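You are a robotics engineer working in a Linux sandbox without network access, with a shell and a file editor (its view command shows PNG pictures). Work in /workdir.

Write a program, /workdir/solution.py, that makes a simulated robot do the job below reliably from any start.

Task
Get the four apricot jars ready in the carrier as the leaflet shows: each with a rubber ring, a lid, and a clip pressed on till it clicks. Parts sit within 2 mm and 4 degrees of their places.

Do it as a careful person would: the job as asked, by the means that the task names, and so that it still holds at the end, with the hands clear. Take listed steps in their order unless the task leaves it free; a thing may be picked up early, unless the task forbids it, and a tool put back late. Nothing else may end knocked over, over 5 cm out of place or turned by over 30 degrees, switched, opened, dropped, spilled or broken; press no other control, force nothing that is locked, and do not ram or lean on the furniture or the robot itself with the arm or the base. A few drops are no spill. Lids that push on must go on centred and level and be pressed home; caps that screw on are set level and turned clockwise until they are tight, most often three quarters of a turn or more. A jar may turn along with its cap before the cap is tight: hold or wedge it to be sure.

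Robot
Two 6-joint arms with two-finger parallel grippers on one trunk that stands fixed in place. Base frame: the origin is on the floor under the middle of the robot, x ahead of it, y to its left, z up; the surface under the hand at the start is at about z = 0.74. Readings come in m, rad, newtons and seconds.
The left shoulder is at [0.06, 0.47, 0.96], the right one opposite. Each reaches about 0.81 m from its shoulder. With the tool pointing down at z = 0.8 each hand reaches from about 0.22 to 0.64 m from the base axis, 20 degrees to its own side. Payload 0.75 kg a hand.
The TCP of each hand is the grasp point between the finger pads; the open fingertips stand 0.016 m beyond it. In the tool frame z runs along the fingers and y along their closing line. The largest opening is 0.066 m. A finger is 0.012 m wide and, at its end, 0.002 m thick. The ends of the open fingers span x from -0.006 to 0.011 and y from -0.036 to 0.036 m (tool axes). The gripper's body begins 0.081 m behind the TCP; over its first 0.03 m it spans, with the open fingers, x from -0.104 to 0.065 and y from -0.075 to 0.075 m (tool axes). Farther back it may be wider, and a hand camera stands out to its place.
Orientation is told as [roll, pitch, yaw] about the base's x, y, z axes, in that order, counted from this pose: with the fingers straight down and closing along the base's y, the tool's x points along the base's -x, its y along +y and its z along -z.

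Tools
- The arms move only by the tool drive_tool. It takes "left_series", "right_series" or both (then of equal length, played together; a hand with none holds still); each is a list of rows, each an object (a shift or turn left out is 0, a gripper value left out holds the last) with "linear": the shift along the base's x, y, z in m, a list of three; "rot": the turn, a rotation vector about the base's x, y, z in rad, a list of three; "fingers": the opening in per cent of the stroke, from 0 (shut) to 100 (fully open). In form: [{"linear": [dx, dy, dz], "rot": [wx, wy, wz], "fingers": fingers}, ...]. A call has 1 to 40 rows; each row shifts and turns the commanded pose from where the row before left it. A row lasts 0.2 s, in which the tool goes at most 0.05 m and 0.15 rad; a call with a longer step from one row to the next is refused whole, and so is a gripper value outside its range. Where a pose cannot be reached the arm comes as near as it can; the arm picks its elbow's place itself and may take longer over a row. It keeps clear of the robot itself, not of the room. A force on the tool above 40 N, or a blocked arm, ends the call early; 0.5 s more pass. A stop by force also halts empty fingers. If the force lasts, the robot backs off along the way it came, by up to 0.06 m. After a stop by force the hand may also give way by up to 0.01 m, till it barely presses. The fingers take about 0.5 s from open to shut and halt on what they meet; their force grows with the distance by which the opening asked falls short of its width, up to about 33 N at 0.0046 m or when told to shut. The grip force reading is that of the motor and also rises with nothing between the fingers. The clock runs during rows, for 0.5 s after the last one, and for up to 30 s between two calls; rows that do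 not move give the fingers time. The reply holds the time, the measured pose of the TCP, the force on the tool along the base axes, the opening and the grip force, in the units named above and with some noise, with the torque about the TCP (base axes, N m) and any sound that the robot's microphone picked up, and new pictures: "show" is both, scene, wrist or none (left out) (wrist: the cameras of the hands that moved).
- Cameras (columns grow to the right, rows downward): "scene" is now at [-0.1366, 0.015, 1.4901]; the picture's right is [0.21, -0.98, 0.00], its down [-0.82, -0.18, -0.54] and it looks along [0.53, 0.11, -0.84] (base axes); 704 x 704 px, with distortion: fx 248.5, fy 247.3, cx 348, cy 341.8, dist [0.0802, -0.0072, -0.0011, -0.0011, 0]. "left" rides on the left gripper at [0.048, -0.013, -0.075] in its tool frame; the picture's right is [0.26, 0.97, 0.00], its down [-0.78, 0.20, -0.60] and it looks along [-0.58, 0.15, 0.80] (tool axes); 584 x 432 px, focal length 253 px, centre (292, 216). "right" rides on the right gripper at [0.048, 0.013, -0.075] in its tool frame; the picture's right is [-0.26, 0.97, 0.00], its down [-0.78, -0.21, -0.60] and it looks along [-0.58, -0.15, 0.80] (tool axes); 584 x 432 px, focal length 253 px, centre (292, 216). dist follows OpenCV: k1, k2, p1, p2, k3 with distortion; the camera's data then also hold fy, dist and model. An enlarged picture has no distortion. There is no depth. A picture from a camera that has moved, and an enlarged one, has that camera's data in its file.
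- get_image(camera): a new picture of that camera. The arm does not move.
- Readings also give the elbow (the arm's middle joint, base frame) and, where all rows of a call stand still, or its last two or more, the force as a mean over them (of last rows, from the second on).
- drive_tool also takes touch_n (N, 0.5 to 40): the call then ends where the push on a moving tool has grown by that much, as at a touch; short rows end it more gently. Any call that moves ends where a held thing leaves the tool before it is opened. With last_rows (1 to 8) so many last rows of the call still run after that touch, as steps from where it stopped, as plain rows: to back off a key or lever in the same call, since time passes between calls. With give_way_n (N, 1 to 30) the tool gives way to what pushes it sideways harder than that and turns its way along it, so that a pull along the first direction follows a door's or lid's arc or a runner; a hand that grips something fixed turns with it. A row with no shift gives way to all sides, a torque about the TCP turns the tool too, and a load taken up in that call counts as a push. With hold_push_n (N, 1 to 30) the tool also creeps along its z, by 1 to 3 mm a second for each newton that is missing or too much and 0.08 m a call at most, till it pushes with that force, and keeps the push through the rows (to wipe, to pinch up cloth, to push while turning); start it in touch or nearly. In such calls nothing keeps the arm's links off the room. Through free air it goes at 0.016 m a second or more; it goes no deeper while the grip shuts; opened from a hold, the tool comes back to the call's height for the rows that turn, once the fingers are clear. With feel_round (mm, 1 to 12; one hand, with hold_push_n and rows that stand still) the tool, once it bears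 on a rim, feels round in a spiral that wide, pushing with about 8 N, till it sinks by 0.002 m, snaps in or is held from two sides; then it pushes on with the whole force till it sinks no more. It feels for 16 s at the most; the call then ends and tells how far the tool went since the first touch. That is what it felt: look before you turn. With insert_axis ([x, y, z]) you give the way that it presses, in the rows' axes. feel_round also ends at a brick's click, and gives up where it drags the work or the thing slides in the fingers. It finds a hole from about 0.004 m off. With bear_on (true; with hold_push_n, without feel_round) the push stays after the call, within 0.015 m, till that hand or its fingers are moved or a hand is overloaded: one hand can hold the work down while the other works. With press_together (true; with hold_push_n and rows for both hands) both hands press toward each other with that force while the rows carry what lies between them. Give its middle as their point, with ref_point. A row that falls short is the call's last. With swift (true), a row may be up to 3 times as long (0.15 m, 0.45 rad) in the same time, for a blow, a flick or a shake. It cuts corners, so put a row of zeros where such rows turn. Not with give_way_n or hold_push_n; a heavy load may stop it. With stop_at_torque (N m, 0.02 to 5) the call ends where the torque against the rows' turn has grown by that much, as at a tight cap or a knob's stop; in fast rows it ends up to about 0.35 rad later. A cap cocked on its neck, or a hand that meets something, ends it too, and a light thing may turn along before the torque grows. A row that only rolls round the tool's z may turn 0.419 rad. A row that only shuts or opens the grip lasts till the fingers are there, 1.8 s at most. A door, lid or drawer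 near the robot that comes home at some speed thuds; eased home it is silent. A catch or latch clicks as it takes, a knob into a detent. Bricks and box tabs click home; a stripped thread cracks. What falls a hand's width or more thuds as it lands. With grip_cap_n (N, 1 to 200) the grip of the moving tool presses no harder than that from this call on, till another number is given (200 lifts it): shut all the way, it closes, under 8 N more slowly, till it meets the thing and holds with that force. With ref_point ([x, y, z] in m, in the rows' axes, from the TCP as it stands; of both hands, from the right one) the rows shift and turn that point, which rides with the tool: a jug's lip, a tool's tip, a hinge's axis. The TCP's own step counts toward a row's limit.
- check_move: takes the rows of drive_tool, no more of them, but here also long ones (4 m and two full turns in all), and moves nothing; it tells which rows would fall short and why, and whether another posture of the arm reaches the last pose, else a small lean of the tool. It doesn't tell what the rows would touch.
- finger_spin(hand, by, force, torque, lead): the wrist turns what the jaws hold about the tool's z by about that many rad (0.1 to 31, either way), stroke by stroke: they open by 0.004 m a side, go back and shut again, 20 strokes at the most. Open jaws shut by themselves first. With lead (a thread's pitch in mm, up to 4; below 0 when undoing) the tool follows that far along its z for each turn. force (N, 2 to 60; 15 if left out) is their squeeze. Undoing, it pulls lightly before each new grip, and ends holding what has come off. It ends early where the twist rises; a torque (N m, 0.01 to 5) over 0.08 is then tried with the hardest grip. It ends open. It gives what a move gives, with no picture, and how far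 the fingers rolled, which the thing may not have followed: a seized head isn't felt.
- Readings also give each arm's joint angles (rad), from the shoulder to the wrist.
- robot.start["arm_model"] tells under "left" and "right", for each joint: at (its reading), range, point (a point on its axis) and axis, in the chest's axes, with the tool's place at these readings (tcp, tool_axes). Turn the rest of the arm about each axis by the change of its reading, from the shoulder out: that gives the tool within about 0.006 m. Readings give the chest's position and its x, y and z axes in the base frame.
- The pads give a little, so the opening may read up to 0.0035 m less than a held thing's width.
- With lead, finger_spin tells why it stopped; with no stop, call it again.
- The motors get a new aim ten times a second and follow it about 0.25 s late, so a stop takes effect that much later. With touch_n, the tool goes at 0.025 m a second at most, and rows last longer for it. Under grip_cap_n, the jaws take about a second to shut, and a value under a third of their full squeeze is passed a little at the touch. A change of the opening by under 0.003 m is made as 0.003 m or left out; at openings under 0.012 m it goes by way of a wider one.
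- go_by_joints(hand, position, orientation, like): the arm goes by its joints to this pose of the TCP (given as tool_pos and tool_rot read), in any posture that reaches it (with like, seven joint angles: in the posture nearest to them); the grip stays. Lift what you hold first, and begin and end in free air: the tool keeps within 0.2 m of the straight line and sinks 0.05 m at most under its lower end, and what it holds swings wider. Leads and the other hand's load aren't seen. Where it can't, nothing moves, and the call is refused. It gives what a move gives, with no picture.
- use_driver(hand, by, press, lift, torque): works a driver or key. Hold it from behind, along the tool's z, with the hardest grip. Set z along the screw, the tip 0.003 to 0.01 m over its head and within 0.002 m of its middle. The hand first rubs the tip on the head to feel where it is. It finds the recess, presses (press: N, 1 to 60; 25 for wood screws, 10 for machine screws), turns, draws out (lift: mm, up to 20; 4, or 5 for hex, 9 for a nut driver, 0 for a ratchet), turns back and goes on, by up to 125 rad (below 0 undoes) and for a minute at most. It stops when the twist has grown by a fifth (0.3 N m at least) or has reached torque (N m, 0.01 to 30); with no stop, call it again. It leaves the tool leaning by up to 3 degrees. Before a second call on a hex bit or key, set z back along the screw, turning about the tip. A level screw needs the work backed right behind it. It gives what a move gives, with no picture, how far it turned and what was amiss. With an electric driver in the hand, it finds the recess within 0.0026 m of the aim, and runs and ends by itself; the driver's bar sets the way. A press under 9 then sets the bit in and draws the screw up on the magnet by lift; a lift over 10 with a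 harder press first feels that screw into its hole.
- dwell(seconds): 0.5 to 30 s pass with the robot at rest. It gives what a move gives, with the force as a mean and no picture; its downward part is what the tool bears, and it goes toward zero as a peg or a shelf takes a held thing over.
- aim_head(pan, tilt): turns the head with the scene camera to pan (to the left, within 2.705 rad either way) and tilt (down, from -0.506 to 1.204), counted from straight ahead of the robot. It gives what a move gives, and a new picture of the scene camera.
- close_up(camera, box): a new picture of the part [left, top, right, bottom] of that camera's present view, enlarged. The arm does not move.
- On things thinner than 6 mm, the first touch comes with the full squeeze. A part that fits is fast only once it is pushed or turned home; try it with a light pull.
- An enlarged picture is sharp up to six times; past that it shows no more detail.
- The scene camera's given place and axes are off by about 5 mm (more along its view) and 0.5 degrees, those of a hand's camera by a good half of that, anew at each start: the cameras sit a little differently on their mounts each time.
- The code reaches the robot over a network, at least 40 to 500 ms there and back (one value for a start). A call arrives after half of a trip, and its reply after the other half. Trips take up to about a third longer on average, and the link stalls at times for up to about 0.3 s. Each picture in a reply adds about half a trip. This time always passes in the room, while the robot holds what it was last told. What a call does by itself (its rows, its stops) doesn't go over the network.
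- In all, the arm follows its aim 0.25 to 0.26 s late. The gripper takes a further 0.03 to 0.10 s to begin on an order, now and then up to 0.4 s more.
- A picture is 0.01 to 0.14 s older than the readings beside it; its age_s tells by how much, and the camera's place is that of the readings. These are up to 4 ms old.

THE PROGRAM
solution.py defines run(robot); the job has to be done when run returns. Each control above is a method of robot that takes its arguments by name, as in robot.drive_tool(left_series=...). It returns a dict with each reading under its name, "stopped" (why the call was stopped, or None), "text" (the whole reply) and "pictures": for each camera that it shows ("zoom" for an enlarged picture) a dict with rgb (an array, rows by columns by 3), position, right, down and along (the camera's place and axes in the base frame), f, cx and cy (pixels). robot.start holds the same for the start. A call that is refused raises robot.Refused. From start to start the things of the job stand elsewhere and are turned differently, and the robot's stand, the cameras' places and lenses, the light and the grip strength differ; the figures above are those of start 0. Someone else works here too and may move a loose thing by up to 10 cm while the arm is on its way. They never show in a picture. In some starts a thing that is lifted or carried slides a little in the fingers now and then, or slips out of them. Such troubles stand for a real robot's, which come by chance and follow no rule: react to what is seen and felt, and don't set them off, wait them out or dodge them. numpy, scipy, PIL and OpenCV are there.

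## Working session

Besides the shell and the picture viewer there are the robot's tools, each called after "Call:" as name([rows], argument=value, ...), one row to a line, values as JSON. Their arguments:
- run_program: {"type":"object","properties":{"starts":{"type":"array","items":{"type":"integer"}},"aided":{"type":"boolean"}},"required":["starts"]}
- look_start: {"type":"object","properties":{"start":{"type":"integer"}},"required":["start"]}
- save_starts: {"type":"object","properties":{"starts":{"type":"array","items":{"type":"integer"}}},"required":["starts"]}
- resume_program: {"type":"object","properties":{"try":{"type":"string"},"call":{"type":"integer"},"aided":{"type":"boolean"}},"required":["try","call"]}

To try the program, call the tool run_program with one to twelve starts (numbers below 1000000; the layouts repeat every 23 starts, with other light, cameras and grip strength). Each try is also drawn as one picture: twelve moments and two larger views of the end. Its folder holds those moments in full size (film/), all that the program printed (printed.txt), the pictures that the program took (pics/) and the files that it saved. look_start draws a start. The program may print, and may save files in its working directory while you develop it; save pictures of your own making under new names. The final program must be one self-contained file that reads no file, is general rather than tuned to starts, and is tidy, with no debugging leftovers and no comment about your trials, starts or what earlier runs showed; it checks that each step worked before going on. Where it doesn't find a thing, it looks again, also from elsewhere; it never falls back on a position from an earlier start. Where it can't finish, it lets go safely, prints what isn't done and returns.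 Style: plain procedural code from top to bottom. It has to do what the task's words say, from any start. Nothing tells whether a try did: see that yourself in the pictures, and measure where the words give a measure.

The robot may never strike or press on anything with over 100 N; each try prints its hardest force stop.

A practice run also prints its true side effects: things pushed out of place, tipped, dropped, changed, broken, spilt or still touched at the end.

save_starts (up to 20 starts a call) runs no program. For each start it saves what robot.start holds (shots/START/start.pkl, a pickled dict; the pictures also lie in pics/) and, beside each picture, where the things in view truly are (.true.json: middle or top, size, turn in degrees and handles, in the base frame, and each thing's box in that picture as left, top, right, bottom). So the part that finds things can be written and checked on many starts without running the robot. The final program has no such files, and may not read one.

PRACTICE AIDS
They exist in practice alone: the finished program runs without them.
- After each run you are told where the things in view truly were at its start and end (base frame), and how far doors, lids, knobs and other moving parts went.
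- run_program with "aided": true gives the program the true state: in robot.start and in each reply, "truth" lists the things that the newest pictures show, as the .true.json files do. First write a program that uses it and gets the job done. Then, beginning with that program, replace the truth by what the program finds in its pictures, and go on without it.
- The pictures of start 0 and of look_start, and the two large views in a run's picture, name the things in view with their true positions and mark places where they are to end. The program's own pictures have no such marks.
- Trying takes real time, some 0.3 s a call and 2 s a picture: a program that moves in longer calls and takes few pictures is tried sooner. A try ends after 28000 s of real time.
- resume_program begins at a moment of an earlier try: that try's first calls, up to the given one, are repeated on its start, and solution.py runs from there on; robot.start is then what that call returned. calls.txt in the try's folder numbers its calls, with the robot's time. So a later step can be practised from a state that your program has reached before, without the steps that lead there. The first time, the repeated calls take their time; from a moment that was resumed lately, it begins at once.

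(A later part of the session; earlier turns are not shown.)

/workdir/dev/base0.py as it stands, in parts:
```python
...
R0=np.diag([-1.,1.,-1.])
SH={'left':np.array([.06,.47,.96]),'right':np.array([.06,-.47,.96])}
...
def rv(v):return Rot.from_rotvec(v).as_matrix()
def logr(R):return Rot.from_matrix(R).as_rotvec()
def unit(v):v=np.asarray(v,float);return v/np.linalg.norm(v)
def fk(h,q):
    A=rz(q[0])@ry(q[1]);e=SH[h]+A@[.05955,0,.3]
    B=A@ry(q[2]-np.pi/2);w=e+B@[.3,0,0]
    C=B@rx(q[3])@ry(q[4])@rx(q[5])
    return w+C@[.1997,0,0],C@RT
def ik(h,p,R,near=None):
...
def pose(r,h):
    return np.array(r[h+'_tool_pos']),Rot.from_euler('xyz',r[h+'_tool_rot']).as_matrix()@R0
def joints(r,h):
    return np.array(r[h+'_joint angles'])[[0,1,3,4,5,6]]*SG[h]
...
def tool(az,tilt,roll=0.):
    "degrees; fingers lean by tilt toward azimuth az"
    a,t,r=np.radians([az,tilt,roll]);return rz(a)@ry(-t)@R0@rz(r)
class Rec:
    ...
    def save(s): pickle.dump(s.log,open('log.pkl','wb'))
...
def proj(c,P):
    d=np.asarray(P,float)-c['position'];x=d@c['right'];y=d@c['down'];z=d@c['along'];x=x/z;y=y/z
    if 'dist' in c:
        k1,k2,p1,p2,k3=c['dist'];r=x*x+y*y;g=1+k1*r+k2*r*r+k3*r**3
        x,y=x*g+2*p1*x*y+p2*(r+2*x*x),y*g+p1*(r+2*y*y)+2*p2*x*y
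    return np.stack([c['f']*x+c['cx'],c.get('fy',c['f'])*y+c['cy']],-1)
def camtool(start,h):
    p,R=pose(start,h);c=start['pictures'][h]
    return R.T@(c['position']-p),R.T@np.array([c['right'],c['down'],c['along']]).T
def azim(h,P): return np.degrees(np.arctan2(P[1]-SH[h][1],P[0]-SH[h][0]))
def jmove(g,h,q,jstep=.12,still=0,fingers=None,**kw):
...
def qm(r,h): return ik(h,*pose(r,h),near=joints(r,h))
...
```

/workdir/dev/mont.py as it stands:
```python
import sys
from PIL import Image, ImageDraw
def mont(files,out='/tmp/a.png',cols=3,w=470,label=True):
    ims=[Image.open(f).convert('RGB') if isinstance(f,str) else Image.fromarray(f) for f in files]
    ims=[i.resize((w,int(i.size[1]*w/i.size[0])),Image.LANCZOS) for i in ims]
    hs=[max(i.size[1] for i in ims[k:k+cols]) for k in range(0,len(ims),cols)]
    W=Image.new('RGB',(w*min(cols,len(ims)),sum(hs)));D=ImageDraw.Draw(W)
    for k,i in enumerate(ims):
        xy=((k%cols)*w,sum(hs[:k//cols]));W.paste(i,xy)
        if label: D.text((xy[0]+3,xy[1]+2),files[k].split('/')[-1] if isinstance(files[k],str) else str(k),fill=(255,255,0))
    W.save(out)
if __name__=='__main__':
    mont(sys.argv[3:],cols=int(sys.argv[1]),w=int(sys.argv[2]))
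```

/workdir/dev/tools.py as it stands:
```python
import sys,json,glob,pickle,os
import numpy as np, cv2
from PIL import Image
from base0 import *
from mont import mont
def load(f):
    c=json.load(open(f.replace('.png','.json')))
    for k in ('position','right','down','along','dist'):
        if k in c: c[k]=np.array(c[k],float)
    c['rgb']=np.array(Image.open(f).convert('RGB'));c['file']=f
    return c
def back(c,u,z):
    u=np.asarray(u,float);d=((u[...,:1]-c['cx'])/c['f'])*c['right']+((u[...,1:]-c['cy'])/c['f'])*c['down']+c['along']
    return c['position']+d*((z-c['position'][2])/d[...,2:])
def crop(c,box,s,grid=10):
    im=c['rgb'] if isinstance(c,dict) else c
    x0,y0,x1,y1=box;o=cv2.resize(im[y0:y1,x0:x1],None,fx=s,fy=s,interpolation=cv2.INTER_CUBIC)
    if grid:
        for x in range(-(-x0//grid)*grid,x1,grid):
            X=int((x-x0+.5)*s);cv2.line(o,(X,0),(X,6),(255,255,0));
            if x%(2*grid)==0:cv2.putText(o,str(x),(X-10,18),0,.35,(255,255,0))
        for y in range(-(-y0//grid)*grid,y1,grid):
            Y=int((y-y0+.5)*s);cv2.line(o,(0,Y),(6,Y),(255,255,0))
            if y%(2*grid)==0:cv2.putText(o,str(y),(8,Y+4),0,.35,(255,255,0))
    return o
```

Call:
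run_program(starts=[0], aided=true)

```text
start 0: the program ran to its end; ended at 37 s after 37 calls; force stops 0; side effects: none; picture: runs/008_start0/film.png
truly, at the start (base frame, m): jar carrier middle [0.54, 0.025, 0.764], turned -90.0 degrees; apricot jar middle [0.615, 0.225, 0.798], turned -90.0 degrees; rubber ring middle [0.645, -0.14, 0.761], turned -90.0 degrees; tin lid middle [0.694, -0.31, 0.752], turned 29.0 degrees; apricot jar middle [0.622, 0.484, 0.768], turned -4.0 degrees; rubber ring middle [0.645, -0.215, 0.761], turned -90.0 degrees; tin lid middle [0.573, -0.305, 0.754], turned -90.0 degrees; apricot jar middle [0.525, 0.225, 0.798], turned -90.0 degrees; rubber ring middle [0.573, -0.14, 0.761], turned -90.0 degrees; tin lid middle [0.497, -0.305, 0.754], turned -90.0 degrees; apricot jar middle [0.521, 0.347, 0.798], turned -167.0 degrees; rubber ring middle [0.573, -0.215, 0.761], turned -90.0 degrees; tin lid middle [0.497, -0.225, 0.754], turned -90.0 degrees; spring clip middle [0.42, 0.176, 0.753], turned -91.0 degrees; spring clip middle [0.455, 0.26, 0.767], turned -90.0 degrees; spring clip middle [0.439, 0.385, 0.755], turned -113.0 degrees
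truly, at the end (base frame, m): jar carrier middle [0.54, 0.025, 0.764], turned -90.0 degrees; apricot jar middle [0.615, 0.225, 0.798], turned -90.0 degrees; rubber ring middle [0.645, -0.14, 0.761], turned -90.0 degrees; tin lid middle [0.694, -0.31, 0.752], turned 29.0 degrees; apricot jar middle [0.622, 0.484, 0.768], turned -4.0 degrees; rubber ring middle [0.645, -0.215, 0.761], turned -90.0 degrees; tin lid middle [0.573, -0.305, 0.754], turned -90.0 degrees; apricot jar middle [0.525, 0.225, 0.798], turned -90.0 degrees; rubber ring middle [0.573, -0.14, 0.761], turned -90.0 degrees; tin lid middle [0.497, -0.305, 0.754], turned -90.0 degrees; apricot jar middle [0.521, 0.347, 0.798], turned -167.0 degrees; rubber ring middle [0.573, -0.215, 0.761], turned -90.0 degrees; tin lid middle [0.497, -0.225, 0.754], turned -90.0 degrees; spring clip middle [0.42, 0.176, 0.753], turned -91.0 degrees; spring clip middle [0.455, 0.26, 0.767], turned -90.0 degrees; spring clip middle [0.439, 0.385, 0.755], turned -113.0 degrees
 -7.4 -0.7  4.7] [-1.3, -0.9, 0.6]
2 [ 2.6 14.4 16.7 18.9 14.3 12.6] [-5.4  6.4  6.7  2.9 -1.7 -3.4] [-1.7, -2.5, 1.4]
3 [ 7.7 16.5 19.8 25.5 17.8 18. ] [-4.3  4.5  4.8  1.5 -6.2 -6. ] [0.4, 0.5, 1.9]
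4 [12.1 23.1 22.6 31.8 29.  25.2] [-3.9  7.1  2.6 -0.2 -3.  -6.8] [-0.6, 0.9, 1.7]
5 [17.1 24.6 32.1 36.5 32.2 40.4] [-2.9  4.6  7.1 -3.5 -7.8  0.4] [2.1, 0.8, 1.1]
6 [18.1 32.1 33.5 50.7 43.6 42.1] [-5.9  8.1  3.5  2.7 -4.4 -5.9] [-0.1, -1.1, 1.6]
7 [23.4 33.2 38.8 53.8 47.5 49.5] [-4.6  5.2  3.8 -2.2 -8.5 -6.5] [1.0, 0.4, 1.8]
6 [23.1 32.8 40.  46.8 48.1 49.5] [-0.9  8.8 10.  -1.2  0.1  1.5] [-2.7, -2.4, 0.1]
5 [23.7 32.8 39.7 41.2 46.  44.8] [ 3.7 12.8 14.7  1.2  6.   4.8] [-2.7, -2.2, -0.8]
4 [19.4 33.9 28.9 32.6 42.4 38.9] [ 3.4 17.9  8.9  0.6 10.4  6.9] [-1.9, -2.2, -0.4]
3 [14.9 32.3 25.9 27.6 33.7 24.1] [ 2.9 20.3 10.9  3.6  9.7  0.1] [-0.1, -0.1, -0.5]
2 [10.7 33.3 23.5 19.4 18.3 21.8] [ 2.7 25.3 13.5  3.4  2.3  5.8] [1.8, 1.5, -1.0]
1 [ 8.  32.3 19.9  7.5 14.2 11.7] [ 4.  28.3 14.9 -0.5  6.2  3.7] [0.5, 1.2, -2.6]
0 [ 5.4 32.9 13.7 -3.1  5.7  9.5] [ 5.4 32.9 13.7 -3.1  5.7  9.5] [2.2, 1.8, -1.6]
-1 [-0.8 32.4  6.3 -7.2  5.5 -6.5] [ 3.2 36.4 11.3  0.8 13.5  1.5] [1.1, 0.8, -2.8]
-2 [ -6.3  28.3   5.4  -8.8 -10.8 -16.8] [ 1.7 36.3 15.4  7.2  5.2 -0.8] [2.5, 1.8, -3.2]
-3 [ -8.7  26.9  -0.6 -19.9 -15.2 -27. ] [ 3.3 38.9 14.4  4.1  8.8 -3. ] [0.8, 0.9, -2.7]
-4 [-13.8  21.2  -4.9 -30.4 -21.2 -30.7] [ 2.2 37.2 15.1  1.6 10.8  1.3] [0.8, 1.0, -3.7]
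-5 [-18.2  17.7  -8.6 -35.6 -30.8 -36.8] [ 1.8 37.7 16.4  4.4  9.2  3.2] [2.2, 0.9, -2.8]
-6 [-21.5  12.6 -13.4 -46.8 -42.  -48.2] [ 2.5 36.6 16.6  1.2  6.  -0.2] [2.0, 1.8, -2.4]
-7 [-23.4  10.8 -23.3 -58.2 -44.6 -47.6] [ 4.6 38.8 11.7 -2.2 11.4  8.4] [0.8, 0.2, -3.1]
-6 [-23.9   7.8 -19.9 -50.7 -53.2 -48. ] [ 0.1 31.8 10.1 -2.7 -5.2  0. ] [4.8, 4.4, -2.6]
-5 [-19.8   8.5 -21.8 -48.1 -43.4 -32.6] [ 0.2 28.5  3.2 -8.1 -3.4  7.4] [6.4, 5.1, -0.4]
-4 [-19.2   8.5 -20.4 -37.  -32.7 -31.4] [-3.2 24.5 -0.4 -5.  -0.7  0.6] [6.0, 3.8, 1.2]
-3 [-15.2   7.8 -14.8 -26.  -21.5 -25.9] [-3.2 19.8  0.2 -2.   2.5 -1.9] [3.6, 2.7, 0.1]
-2 [-11.8   8.9  -8.7 -16.4 -18.7 -15.9] [-3.8 16.9  1.3 -0.4 -2.7  0.1] [3.8, 2.2, 0.3]
-1 [ -5.2   8.4  -1.5 -14.  -12.1  -8.3] [-1.2 12.4  3.5 -6.  -4.1 -0.3] [1.7, 1.9, 0.4]
0 [  1.3   7.8   4.8 -14.3  -2.6   8.5] [  1.3   7.8   4.8 -14.3  -2.6   8.5] [1.8, 1.0, 1.4]
dwell [  0.9   8.1   7.2 -11.5  -3.2   6.3]
dwell [  1.2   7.6   9.9 -11.7  -3.4   6.7]
dwell [ 1.5  9.4  9.2 -0.8 -3.3  5.4]
```

```bash
cd /workdir/dev && python3 - <<'EOF'
from tools import *
L=pickle.load(open('../runs/008_start0/log.pkl','rb'))
h='right'
for d in L:
    if 'cmd' not in d: continue
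    q=joints(d,h);qc=ik(h,*d['cmd'][h],near=q);p,R=pose(d,h);pf,Rf=fk(h,q)
    print(d['call'][:5],np.round(q*1000).astype(int),np.round((q-qc)*1000,1),np.round((p-pf)*1000,1),np.round(logr(R@Rf.T)*1000,1))
EOF
```

```text
drive [ 874   94 1417   -2 1644  871] [ 0.1 -1.3 -0.1 -1.2 -0.1 -0.8] [ 0.2 -0.1 -0.6] [-0.5 -0.1 -0.8]
drive [ 874   94 1419   -2 1644  871] [ 0.1 -1.3  1.9 -1.2 -0.1 -0.8] [ 0.3  0.2 -0. ] [ 1.1 -1.4 -0.8]
drive [ 874   94 1419   -2 1642  871] [ 0.1 -1.3  1.9 -1.2 -2.1 -0.8] [ 0.1 -0.1 -0.1] [-0.5 -0.1 -0.8]
drive [ 874   94 1419   -2 1642  871] [ 0.1 -1.3  1.9 -1.2 -2.1 -0.8] [ 0.1 -0.1 -0.1] [-0.5 -0.1 -0.8]
drive [ 874   94 1419   -2 1642  871] [ 0.1 -1.3  1.9 -1.2 -2.1 -0.8] [ 0.1 -0.1 -0.2] [-2.5 -0.1 -0.8]
go_by [ 675  592 1257   10  888  -28] [ 1.1  5.2 17.5 -3.3  9.   2.4] [ 0.2  0.1 -0.2] [-0.1 -0.5 -0.8]
drive [ 675  597 1257   14  887  -19] [-2.9  6.2 12.5 -7.3 -0.   3.4] [-0.1  0.9  0.8] [ 1.8 -1.5  0.1]
drive [ 677  602 1257   33  894  -17] [-4.9  7.2  7.5  3.7 -1.  -2.6] [ 0.6 -0.1  0.8] [ 0.5 -2.5  0.5]
drive [ 682  604 1258   38  899  -12] [-3.9  5.2  3.5  0.7 -4.  -5.6] [ 0.1 -0.   0. ] [ 1.3 -0.8 -0.2]
drive [ 686  611 1260   45  911   -7] [-3.9  8.2  0.5 -0.3 -0.  -8.6] [0. 0. 0.] [ 1.6 -1.  -1.8]
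drive [ 691  613 1271   51  913    9] [-2.9  6.2  6.5 -2.3 -6.  -0.6] [0.3 0.  0.8] [ 1.1 -2.6 -0.6]
drive [ 691  620 1271   65  927   10] [-6.9  9.2  1.5  3.7 -0.  -7.6] [-0.   0.5  0.2] [ 1.7 -2.9 -0.5]
drive [ 698  620 1279   68  927   17] [-3.9  5.2  4.5 -1.3 -8.  -8.6] [ 0.6 -0.2  0.2] [ 0.4 -0.9 -2.3]
drive [ 698  620 1279   59  929   21] [ 0.1  9.2  9.5 -2.3  2.   3.4] [ 0.5 -0.2  0.1] [ 1.5 -1.1  0.3]
drive [ 698  620 1278   56  925   12] [ 4.1 13.2 13.5  2.7  6.   2.4] [ 0.  -0.5 -0.2] [-1.2  0.3 -2.2]
drive [ 693  620 1269   45  922    9] [ 3.1 17.2  9.5 -0.3 11.   7.4] [-0.   0.4 -0.2] [0.8 0.1 0.5]
drive [ 689  620 1264   38  915   -5] [ 3.1 21.2  9.5  0.7 12.   1.4] [-0.1  0.3  0.2] [2.8 0.1 0.1]
drive [ 684  620 1264   33  899  -10] [ 2.1 25.2 14.5  3.7  4.   4.4] [0.3 0.6 0.4] [ 1.7 -1.8 -0.7]
drive [ 682  620 1258   21  895  -19] [ 4.1 29.2 13.5 -0.3  8.   3.4] [ 0.1 -0.1  0.1] [ 0.7 -1.  -0.3]
drive [ 679  620 1253   10  885  -21] [ 5.1 33.2 13.5 -3.3  6.   9.4] [-0.1  0.2  0.1] [ 0.3 -0.1  0.3]
drive [ 674  620 1246    5  883  -37] [ 4.1 37.2 11.5 -0.3 12.   1.4] [ 0.1 -0.4  0.4] [ 0.5  1.1 -1.2]
drive [ 668  614 1246    3  867  -47] [ 2.1 35.2 16.5  5.7  4.  -0.6] [-0.  -0.  -0.4] [ 0.2  1.9 -0.6]
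drive [ 665  613 1241   -9  864  -56] [ 3.1 38.2 16.5  1.7  9.  -1.6] [0.1 0.7 0.4] [ 2.3 -0.2  0.9]
drive [ 660  607 1237  -17  855  -63] [ 2.1 36.2 17.5  1.7  8.  -0.6] [0.  0.1 0. ] [-0.4  1.6 -1.6]
drive [ 656  606 1230  -24  850  -68] [ 2.1 39.2 15.5  2.7 11.   2.4] [0.1 0.2 0.7] [ 3.  -0.6 -1.4]
drive [ 653  599 1229  -33  834  -79] [ 3.1 36.2 19.5  1.7  3.  -0.6] [ 0.4 -0.2  0.5] [-0.7  0.4 -0.9]
drive [ 651  597 1216  -44  834  -79] [ 5.1 38.2 11.5 -1.3 11.   7.4] [ 0.1 -0.4 -0.5] [-1.2  0.8 -1.1]
drive [ 649  595 1216  -37  829  -79] [-0.9 32.2  6.5 -2.3 -2.  -0.6] [-0.6  0.2 -0.9] [-0.1  0.1  0.7]
drive [ 654  595 1216  -35  838  -65] [ 0.1 28.2  1.5 -8.3 -1.   5.4] [-0.1  0.1 -0.6] [ 1.1  0.4 -1.6]
drive [ 654  595 1220  -24  846  -61] [-3.9 24.2  0.5 -5.3 -1.   1.4] [-0.2  0.5  0.1] [ 0.1 -0.2  1.3]
drive [ 658  595 1225  -10  859  -59] [-3.9 20.2  0.5  0.7  4.  -4.6] [0.3 0.2 0.4] [ 0.1 -2.5 -1. ]
drive [ 661  595 1232   -3  860  -45] [-4.9 16.2  2.5 -0.3 -3.   1.4] [-0.2  0.7 -0. ] [-0.5 -0.5  2.4]
drive [ 668  595 1239   -2  867  -40] [-1.9 12.2  4.5 -7.3 -4.  -1.6] [-0.2  0.7  0.2] [ 1.9  0.5 -0.8]
drive [ 675  595 1244    2  878  -24] [  1.1   8.2   4.5 -11.3  -1.    6.4] [ 0.3 -0.1  0.2] [-0.6 -2.5 -0.9]
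dwell [ 675  595 1246    2  878  -24] [  1.1   8.2   6.5 -11.3  -1.    6.4] [ 0.3  0.  -0.1] [ 0.7 -1.3 -0. ]
dwell [ 675  595 1248    2  878  -24] [  1.1   8.2   8.5 -11.3  -1.    6.4] [ 0.1  0.  -0. ] [ 0.7 -1.4 -0. ]
dwell [ 675  597 1248   14  878  -28] [ 1.1 10.2  8.5  0.7 -1.   2.4] [0.2 0.2 0.3] [ 1.2 -1.9 -2. ]
```

```bash
cd /workdir/dev && cat > e5.py <<'EOF'
def run(robot):
    g=Rec(robot);g.q={h:qm(robot.start,h) for h in SH}
    cy=[t for t in robot.start['truth'] if t['name']=='jar carrier'][0]['centre'][1]
    CT={h:camtool(robot.start,h) for h in SH}
    park={h:ik(h,np.array([.25,.47*SH[h][1]/.47,1.1]),R0) for h in SH}
    for h in SH: jmove(g,h,park[h])
    r=g('aim_head',pan=0.05,tilt=.85);sc=r['pictures']['scene']
    for y in (-.27,0,.27):
        u=proj(sc,[.54,cy+y,.76]);w=sc['f']*.2
        g('close_up',camera='scene',box=[float(x) for x in (u[0]-w,u[1]-w,u[0]+w,u[1]+w)])
    rng=np.random.default_rng(int(robot.start['left_tool_pos'][0]*1e4))
    for h in SH:
        s=np.sign(SH[h][1]);t,C=CT[h];qs=[]
        while len(qs)<22:
            P=np.array([rng.uniform(.48,.56),cy+s*rng.uniform(-.08,.15),.76])
            R=tool(azim(h,P)+rng.uniform(-70,70),rng.uniform(-15,50),rng.choice([0,180])+rng.uniform(-50,50))
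            d=R@C@unit([0,-.35,1]);p=P-rng.uniform(.2,.32)*d-R@t
            q=ik(h,p,R)
            if q is None or p[2]<.9 or p[0]>.56 or d[2]>-.6 or q[4]<.3 or q[4]>2 or abs(q[5])>2.95 or q[2]<.4 or abs(q[3])>2: continue
            if (p+R@[-.11,0,-.13])[0]>.62: continue
            qs.append(q)
        qs.sort(key=lambda q:q[5])
        jmove(g,h,np.r_[park[h][:5],qs[0][5]])
        for k,q in enumerate(qs):
            mid=(g.q[h]+q)/2
            if fk(h,mid)[0][2]<.92: jmove(g,h,mid-[0,.2,0,0,0,0])
            jmove(g,h,q,still=3,show='wrist')
            if k in (5,16):
                for sg in (1,-1):
                    jmove(g,h,q+sg*np.array([.06,-.06,-.06,.15,.15,.15*(abs(q[5])<2.8)]));jmove(g,h,q,still=3,show='wrist')
                g('dwell',seconds=3);g('get_image',camera=h)
        jmove(g,h,park[h])
    g.save()
EOF
cat base0.py e5.py > ../solution.py
```

```text
(no output)
```

Call:
run_program(starts=[0,16], aided=true)

```text
start 0: the program ran to its end; ended at 198 s after 91 calls; force stops 0; side effects: none; picture: runs/009_start0/film.png
truly, at the start (base frame, m): jar carrier middle [0.54, 0.025, 0.764], turned -90.0 degrees; apricot jar middle [0.615, 0.225, 0.798], turned -90.0 degrees; rubber ring middle [0.645, -0.14, 0.761], turned -90.0 degrees; tin lid middle [0.694, -0.31, 0.752], turned 29.0 degrees; apricot jar middle [0.622, 0.484, 0.768], turned -4.0 degrees; rubber ring middle [0.645, -0.215, 0.761], turned -90.0 degrees; tin lid middle [0.573, -0.305, 0.754], turned -90.0 degrees; apricot jar middle [0.525, 0.225, 0.798], turned -90.0 degrees; rubber ring middle [0.573, -0.14, 0.761], turned -90.0 degrees; tin lid middle [0.497, -0.305, 0.754], turned -90.0 degrees; apricot jar middle [0.521, 0.347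, 0.798], turned -167.0 degrees; rubber ring middle [0.573, -0.215, 0.761], turned -90.0 degrees; tin lid middle [0.497, -0.225, 0.754], turned -90.0 degrees; spring clip middle [0.42, 0.176, 0.753], turned -91.0 degrees; spring clip middle [0.455, 0.26, 0.767], turned -90.0 degrees; spring clip middle [0.439, 0.385, 0.755], turned -113.0 degrees
truly, at the end (base frame, m): jar carrier middle [0.54, 0.025, 0.764], turned -90.0 degrees; apricot jar middle [0.615, 0.225, 0.798], turned -90.0 degrees; rubber ring middle [0.645, -0.14, 0.761], turned -90.0 degrees; tin lid middle [0.694, -0.31, 0.752], turned 29.0 degrees; apricot jar middle [0.622, 0.484, 0.768], turned -4.0 degrees; rubber ring middle [0.645, -0.215, 0.761], turned -90.0 degrees; tin lid middle [0.573, -0.305, 0.754], turned -90.0 degrees; apricot jar middle [0.525, 0.225, 0.798], turned -90.0 degrees; rubber ring middle [0.573, -0.14, 0.761], turned -90.0 degrees; tin lid middle [0.497, -0.305, 0.754], turned -90.0 degrees; apricot jar middle [0.521, 0.347, 0.798], turned -167.0 degrees; rubber ring middle [0.573, -0.215, 0.761], turned -90.0 degrees; tin lid middle [0.497, -0.225, 0.754], turned -90.0 degrees; spring clip middle [0.42, 0.176, 0.753], turned -91.0 degrees; spring clip middle [0.455, 0.26, 0.767], turned -90.0 degrees; spring clip middle [0.439, 0.385, 0.755], turned -113.0 degrees
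left hand out of reach, approached as far as the arm can: row 2 (row 2: the arm is stretched; short by 0.032 m and 0.07 rad)
left hand out of reach, approached as far as the arm can: row 6 (row 6: the arm is stretched; short by 0.012 m and 0.017 rad)

start 16: the program ran to its end; ended at 187 s after 88 calls; force stops 0; side effects: none; picture: runs/009_start16/film.png
truly, at the start (base frame, m): jar carrier middle [0.54, -0.025, 0.764], turned -90.0 degrees; apricot jar middle [0.664, 0.269, 0.798], turned -54.0 degrees; rubber ring middle [0.645, -0.19, 0.761], turned -90.0 degrees; tin lid middle [0.645, -0.355, 0.754], turned -90.0 degrees; apricot jar middle [0.519, 0.44, 0.769], turned -7.0 degrees; rubber ring middle [0.645, -0.265, 0.761], turned -90.0 degrees; tin lid middle [0.573, -0.355, 0.754], turned -90.0 degrees; apricot jar middle [0.525, 0.175, 0.798], turned -90.0 degrees; rubber ring middle [0.573, -0.19, 0.761], turned -90.0 degrees; tin lid middle [0.497, -0.355, 0.754], turned -90.0 degrees; apricot jar middle [0.524, 0.278, 0.798], turned -86.0 degrees; rubber ring middle [0.573, -0.265, 0.761], turned -90.0 degrees; tin lid middle [0.497, -0.275, 0.754], turned -90.0 degrees; spring clip middle [0.457, 0.16, 0.755], turned 140.0 degrees; spring clip middle [0.376, 0.279, 0.746], turned -83.0 degrees; spring clip middle [0.433, 0.274, 0.755], turned -60.0 degrees
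truly, at the end (base frame, m): jar carrier middle [0.54, -0.025, 0.764], turned -90.0 degrees; apricot jar middle [0.664, 0.269, 0.798], turned -54.0 degrees; rubber ring middle [0.645, -0.19, 0.761], turned -90.0 degrees; tin lid middle [0.645, -0.355, 0.754], turned -90.0 degrees; apricot jar middle [0.519, 0.44, 0.769], turned -7.0 degrees; rubber ring middle [0.645, -0.265, 0.761], turned -90.0 degrees; tin lid middle [0.573, -0.355, 0.754], turned -90.0 degrees; apricot jar middle [0.525, 0.175, 0.798], turned -90.0 degrees; rubber ring middle [0.573, -0.19, 0.761], turned -90.0 degrees; tin lid middle [0.497, -0.355, 0.754], turned -90.0 degrees; apricot jar middle [0.524, 0.278, 0.798], turned -86.0 degrees; rubber ring middle [0.573, -0.265, 0.761], turned -90.0 degrees; tin lid middle [0.497, -0.275, 0.754], turned -90.0 degrees; spring clip middle [0.457, 0.16, 0.755], turned 140.0 degrees; spring clip middle [0.376, 0.279, 0.746], turned -83.0 degrees; spring clip middle [0.433, 0.274, 0.755], turned -60.0 degrees
```

```bash
cd /workdir/dev && cat > edge0.py <<'EOF'
from tools import *
Z=np.array([0,0,1.])
def camR(c): return np.array([c['right'],c['down'],c['along']]).T
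def moved(c,x):
    R=rv(x[3:6])@camR(c);d=dict(c);d.update(position=c['position']+x[:3],right=R[:,0],down=R[:,1],along=R[:,2]);return d
def seg(a,b,N,w,step=.006):
    a,b=np.array(a,float),np.array(b,float);n=max(2,int(round(np.linalg.norm(b-a)/step)))
    s=(np.arange(n)+.5)[:,None]/n
    return np.hstack([a+s*(b-a),np.tile(np.r_[unit(b-a),N,w],(n,1))])
def circ(c,r,sign,w,n=36):
    a=np.arange(n)*2*np.pi/n;N=np.c_[np.cos(a),np.sin(a),0*a]
    return np.hstack([c+r*N,np.cross(Z,N),sign*N,np.tile(w,(n,1))])
WARM=np.array([.5,0,-.5]);LIGHT=np.ones(3)/3;COOL=np.array([0,.5,.5])
def box(c,half,eye,w):
    "silhouette edges of an axis-aligned box, normals outward"
    out=[];E=np.eye(3);c=np.array(c)
    for k in range(3):
        i,j=(k+1)%3,(k+2)%3
        for si in (-1,1):
            for sj in (-1,1):
                m=c+si*half[i]*E[i]+sj*half[j]*E[j]
                e=seg(m-E[k]*(half[k]-.002),m+E[k]*(half[k]-.002),(si*E[i]+sj*E[j])/2**.5,w,.005)
                vis=((eye-m)[i]*si>0)!=((eye-m)[j]*sj>0)
                out.append(np.c_[e,np.full(len(e),vis)])
    return np.vstack(out)
G0=dict(x0=-.108,x1=.138,y0=-.3725,y1=.3725,pit=.045,ri=.0315,ro=.0345,pz=.030,bx=-.085,by=.235,bd=.075,b4x=-.058,b4y=-.165,bhx=.007,bhy=.02,bh=.02)
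def landmarks(G,O,eye):
    x0,x1,y0,y1=G['x0'],G['x1'],G['y0'],G['y1'];L=[]
    E=[seg((x0,y0,0),(x0,y1,0),(-1,0,0),WARM,.008),seg((x1,y0,0),(x1,y1,0),(1,0,0),WARM,.008),seg((x0,y0,0),(x1,y0,0),(0,-1,0),WARM,.008),seg((x0,y1,0),(x1,y1,0),(0,1,0),WARM,.008)]
    for sx in (-1,1):
        for sy in (-1,1):
            c=np.array([sx*G['pit'],sy*G['pit'],G['pz']])
            E+=[circ(c,G['ri'],1,LIGHT),circ(c,G['ro'],-1,LIGHT)]
    E=np.vstack(E);E=[np.c_[E,np.ones(len(E))]]
    for c in [(G['bx'],G['by']+k*G['bd']) for k in (-1,0,1)]+[(G['b4x'],G['b4y'])]:
        E.append(box((*c,G['bh']/2),(G['bhx'],G['bhy'],G['bh']/2),eye-O,COOL))
    E=np.vstack(E);E[:,:3]+=O
    return E
def inimage(c,E):
    u=proj(c,E[:,:3]);t=proj(c,E[:,:3]+1e-4*E[:,3:6])-u;o=proj(c,E[:,:3]+1e-4*E[:,6:9])-u
    n=np.c_[-t[:,1],t[:,0]]/(np.linalg.norm(t,axis=1,keepdims=True)+1e-12)
    n*=np.sign((n*o).sum(1))[:,None]
    H,W=c['rgb'].shape[:2]
    ok=(E[:,12]>0)&((E[:,:3]-c['position'])@c['along']>.02)&(u>3).all(1)&(u<[W-4,H-4]).all(1)
    return u,n,ok
def smooth(c):
    if 'img' not in c: c['img']=cv2.GaussianBlur(c['rgb'].astype(np.float32),(0,0),.7)
    return c['img']
def profiles(c,u,n,s):
    img=smooth(c);t=np.c_[-n[:,1],n[:,0]];out=0
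    for k in (-1.2,0,1.2):
        m=(u[:,None]+k*t[:,None]+s[None,:,None]*n[:,None]-HALF).astype(np.float32)
        out=out+cv2.remap(img,m[...,0],m[...,1],cv2.INTER_CUBIC,borderMode=cv2.BORDER_REPLICATE)
    return out/3
HALF=.5
def match(c,E,reach,least=.03):
    u,n,ok=inimage(c,E);i=np.flatnonzero(ok);u,n=u[i],n[i]
    if not len(i): return i,u,n
    s=np.arange(-reach-1,reach+1.01,.5);I=profiles(c,u,n,s)
    g=(I[:,2:]-I[:,:-2])/(I.mean(1,keepdims=True)+10);s=s[1:-1]
    r=np.einsum('nsk,nk->ns',g,E[i,9:12]);free=~E[i,9:12].any(1);r[free]=np.sqrt((g[free]**2).mean(2))
    peak=(r[:,1:-1]>=r[:,:-2])&(r[:,1:-1]>r[:,2:])
    sc=np.where(peak,np.sqrt(np.maximum(r[:,1:-1],0))*np.exp(-.5*(s[1:-1]/reach)**2),0)
    k=sc.argmax(1)+1;j=np.arange(len(i));a,b,d=r[j,k-1],r[j,k],r[j,k+1]
    off=s[k]+.25*(a-d)/np.minimum(a-2*b+d,-1e-9)
    good=(sc.max(1)>0)&(b>least)&(I.max(2).min(1)>DARK)
    return i[good],(u+off[:,None]*n)[good],n[good]
DARK=0
def fit(fun,x,sig,reaches,x0=None,info=False):
    "fun(x)->list of (camera, edges)"
    x=np.array(x,float);sig=np.array(sig,float);x0=x.copy() if x0 is None else x0
    for reach in reaches:
        M=[match(c,E,reach) for c,E in fun(x)]
        res=lambda x:np.concatenate([((proj(c,E[i,:3])-u)*n).sum(1) for (c,E),(i,u,n) in zip(fun(x),M)])
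        r=res(x);J=np.array([(res(x+1e-5*e)-r)/1e-5 for e in np.eye(len(x))]).T
        dx=np.zeros(len(x))
        for it in range(8):
            e=r+J@dx;w=1/(1+(e/max(.35,reach*.8**it*.6))**2)**2*4
            A=J.T@(w[:,None]*J)+np.diag(1/sig**2);dx=-np.linalg.solve(A,J.T@(w*r)+(x-x0)/sig**2)
        x=x+dx
    if info: return x,e,A,M
    return x
def coarse(c,E,span=32):
    img=cv2.GaussianBlur(np.log(c['rgb'].astype(np.float32)+10),(0,0),1.5)
    gx,gy=[cv2.Sobel(img,cv2.CV_32F,*d,ksize=3)/8 for d in ((1,0),(0,1))];H,W=img.shape[:2];best=(-1,)
    E=E[inimage(c,E)[2]][::2];R=camR(c)
    for a in np.arange(-span,span+1,2.)/c['f']:
      for r in np.radians(np.arange(-6,6.1,1.5)):
        u,n,ok=inimage(moved(c,np.r_[0,0,0,R@[a,0,r]]),E)
        bs=np.arange(-span,span+1,2.)/c['f']
        x=(u[:,0]-c['cx'])/c['f'];y=(u[:,1]-c['cy'])/c['f']
        U=u[None]-bs[:,None,None]*c['f']*np.c_[1+x*x,x*y][None]
        X=np.clip(U[...,0].astype(int),0,W-1);Y=np.clip(U[...,1].astype(int),0,H-1)
        v=((gx[Y,X]*n[:,:1]+gy[Y,X]*n[:,1:])*E[:,9:12]).sum(2);v=np.clip(v,-.0,.04)*ok
        k=v.sum(1).argmax()
        if v[k].sum()>best[0]: best=(v[k].sum(),R@[a,bs[k],r])
    return np.r_[0,0,0,best[1]]
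def draw(c,E,M=None,s=1,o=None):
    o=cv2.resize(c['rgb'],None,fx=s,fy=s,interpolation=cv2.INTER_CUBIC) if o is None else o
    u,n,ok=inimage(c,E)
    for p in u[ok]: cv2.circle(o,tuple(int(round(v*16)) for v in (p*s-.5)),12,(255,0,255),-1,cv2.LINE_AA,4)
    if M is not None:
        for p in M[1]: cv2.circle(o,tuple(int(round(v*16)) for v in (p*s-.5)),12,(0,255,0),-1,cv2.LINE_AA,4)
    return o
EOF
cat > c1.py <<'EOF'
from edge0 import *
import sys
run=sys.argv[1];cy=float(sys.argv[2]);O=np.array([.54,cy,.749])
fs=sorted(glob.glob(f'../runs/{run}/pics/*_left.png')+glob.glob(f'../runs/{run}/pics/*_right.png'))[2:]
out={};ims=[]
G=pickle.load(open('G.pkl','rb')) if os.path.exists('G.pkl') else G0
for f in fs:
    c=load(f);E=landmarks(G,O,c['position']);t=time.time()
    x=coarse(c,E);fun=lambda x:[(moved(c,x),E)]
    x,e,A,M=fit(fun,x,[.01]*3+[.1]*3,[6,5,4,3,2,1.5,1.5],x0=np.zeros(6),info=True)
    print(f.split('/')[-1],np.round(x[:3]*1000,1),np.round(np.degrees(x[3:]),2),len(e),(abs(e)<.5).sum(),np.round(np.sqrt(np.diag(np.linalg.inv(A)))[:3]*1000,2))
    out[f]=x;ims.append(draw(moved(c,x),E))
pickle.dump(out,open(f'poses_{run}.pkl','wb'))
mont(ims[::5],cols=3,w=490)
EOF
python3 c1.py 009_start0 .025
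```

```text
010_left.png [-9.3 -5.8 -4.8] [ 2.95 -2.46 -1.85] 319 182 [0.43 0.25 0.14]
011_left.png [-8.5 -8.6 -5.8] [ 3.55 -2.04 -2.59] 196 116 [0.47 0.39 0.2 ]
014_left.png [ -1.6 -10.9   1.6] [ 3.31 -0.74 -3.39] 326 184 [0.51 0.22 0.3 ]
017_left.png [-6.9 -5.4 -9. ] [ 2.91 -2.73 -2.12] 307 162 [0.32 0.32 0.23]
018_left.png [-5.1 -3.6 -6.6] [ 2.28 -1.89 -2.55] 316 146 [0.35 0.22 0.24]
021_left.png [-8.1 -8.4 -3.5] [ 2.63 -1.85 -2.85] 326 173 [0.41 0.32 0.2 ]
023_left.png [-7.  -8.3 -3.7] [ 2.58 -1.62 -2.94] 319 166 [0.5  0.39 0.22]
026_left.png [-6.3 -7.2 -3.9] [ 2.31 -1.42 -2.92] 246 142 [0.45 0.41 0.24]
029_left.png [-7.5 -7.1 -4.3] [ 2.23 -1.65 -2.79] 251 145 [0.41 0.42 0.25]
030_left.png [ -4.1 -10.3  -0.4] [ 3.17 -0.94 -3.27] 286 164 [0.33 0.29 0.19]
032_left.png [-0.5 -2.1 -5.8] [ 2.81 -2.29 -2.61] 331 186 [0.25 0.48 0.37]
034_left.png [-0.8 -3.5 -6.1] [ 2.56 -1.83 -1.95] 319 179 [0.31 0.33 0.27]
035_left.png [ 0.8 -2.2  2.2] [ 2.58 -1.35 -3.02] 341 195 [0.28 0.38 0.61]
037_left.png [ 2.1 -2.1 -8.4] [ 1.8  -2.61 -2.93] 342 208 [0.25 0.3  0.47]
038_left.png [ 1.5 -3.6 -5.9] [ 2.19 -2.44 -2.75] 312 181 [0.22 0.24 0.37]
041_left.png [-1.6 -2.8 -2.5] [ 2.06 -2.11 -2.31] 393 203 [0.28 0.43 0.47]
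043_left.png [ 0.4 -4.2  0.4] [ 2.06 -0.81 -2.44] 368 185 [0.37 0.22 0.29]
046_left.png [-2.2 -7.  -0.8] [ 2.61 -1.53 -2.33] 344 201 [0.38 0.32 0.36]
047_left.png [-1.2 -4.6 -4.1] [ 1.51 -1.61 -2.04] 382 197 [0.44 0.22 0.3 ]
049_left.png [ 0.8 -5.2 -4.2] [ 1.75 -0.76 -2.05] 340 209 [0.52 0.2  0.32]
051_left.png [-0.3 -6.2 -2.3] [ 1.76 -1.37 -1.9 ] 330 142 [0.58 0.17 0.28]
054_left.png [-5.3 -6.3 -3.9] [ 1.95 -2.37 -1.64] 298 164 [0.38 0.21 0.26]
057_left.png [ 0.9 -5.6 -0.9] [ 2.04 -1.23 -2.17] 316 172 [0.33 0.17 0.26]
058_left.png [-2.  -5.6 -3.3] [ 1.74 -1.68 -2.82] 327 188 [0.33 0.2  0.27]
059_left.png [-3.9 -9.1 -2.3] [ 3.05 -1.55 -1.58] 334 151 [0.36 0.32 0.31]
060_left.png [4.8 1.7 1.5] [ 0.35  0.92 -1.84] 245 148 [0.49 0.26 0.23]
062_left.png [-7.8 -9.3 -1.4] [ 3.02 -2.   -2.31] 338 186 [0.41 0.27 0.18]
063_left.png [-11.8   5.6  -6.4] [ 0.09 -3.2  -1.53] 182 110 [0.78 0.54 0.25]
067_right.png [ 3.2 -7.1  1.4] [ 2.63  1.69 -1.43] 299 162 [0.6  0.22 0.23]
069_right.png [-2.7 -2.   0.5] [ 2.24  0.74 -1.07] 347 183 [0.38 0.24 0.31]
071_right.png [-4.7 -3.8  1. ] [ 1.79  0.2  -2.56] 361 190 [0.28 0.19 0.37]
074_right.png [-1.2 -1.8  2.5] [ 2.33  1.58 -1.74] 299 150 [0.45 0.3  0.38]
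077_right.png [-2.4 -3.7  2.1] [ 1.77  0.4  -2.47] 421 234 [0.28 0.17 0.35]
079_right.png [-6.  -6.2 -3.1] [ 3.25 -0.35 -0.67] 392 204 [0.31 0.26 0.32]
082_right.png [-6.3 -6.  -2.8] [ 3.2  -0.39 -0.72] 392 202 [0.32 0.25 0.31]
084_right.png [-5.4 -5.3 -2.2] [ 3.1  -0.25 -0.78] 388 199 [0.28 0.26 0.27]
087_right.png [-5.  -5.9 -2.6] [ 3.19 -0.22 -0.74] 399 198 [0.28 0.26 0.3 ]
088_right.png [-3.7 -3.5  1.3] [ 2.07 -0.38 -2.05] 450 255 [0.45 0.27 0.48]
089_right.png [-7.5 -0.2  3.1] [ 1.4  -0.6  -3.32] 393 237 [0.31 0.45 0.46]
090_right.png [-7.5 -1.1 -1.7] [ 2.37 -0.97 -1.81] 378 211 [0.37 0.26 0.43]
092_right.png [-7.3  0.6 -2.4] [ 2.25 -0.07 -1.52] 381 216 [0.29 0.44 0.49]
094_right.png [-6.5 -1.2  4. ] [ 2.14 -0.26 -2.34] 400 202 [0.32 0.36 0.52]
095_right.png [-2.8  1.2  3.1] [ 1.52 -0.45 -1.83] 336 215 [0.36 0.29 0.2 ]
097_right.png [-5.7 -1.7  1.6] [ 2.07 -0.58 -1.94] 410 218 [0.28 0.25 0.28]
098_right.png [-4.7 -1.8 -1.4] [ 2.51 -0.49 -1.27] 323 187 [0.22 0.36 0.27]
100_right.png [-3.  -1.7  1.9] [ 2.27  0.1  -2.11] 325 185 [0.24 0.28 0.29]
101_right.png [-2.6  3.1  3.6] [ 0.18 -0.4  -3.14] 269 175 [0.49 0.47 0.3 ]
103_right.png [-4.7  1.1 -0.3] [ 1.97 -0.23 -1.65] 437 267 [0.25 0.39 0.37]
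105_right.png [-5.3  1.8 -0.2] [ 1.94 -0.27 -1.69] 441 271 [0.25 0.33 0.36]
107_right.png [-4.4  2.1 -0.5] [ 1.88 -0.26 -1.77] 415 251 [0.22 0.37 0.38]
110_right.png [-4.7  3.5 -0.8] [ 1.69 -0.3  -1.89] 421 243 [0.22 0.36 0.41]
111_right.png [-2.4  1.2  3.4] [ 0.6  -0.38 -3.03] 230 154 [0.38 0.33 0.26]
112_right.png [-1.9  1.9  2.7] [ 0.89 -0.01 -3.1 ] 246 162 [0.37 0.5  0.38]
113_right.png [2.7 2.2 5. ] [ 0.14  0.83 -2.04] 254 171 [0.77 0.55 0.16]
114_right.png [5.  1.6 7.7] [-0.72  1.29 -2.35] 197 111 [0.58 0.56 0.34]
116_right.png [ 4.5 -1.3  6.3] [ 0.79  1.14 -2.09] 220 140 [1.34 0.7  0.26]
```

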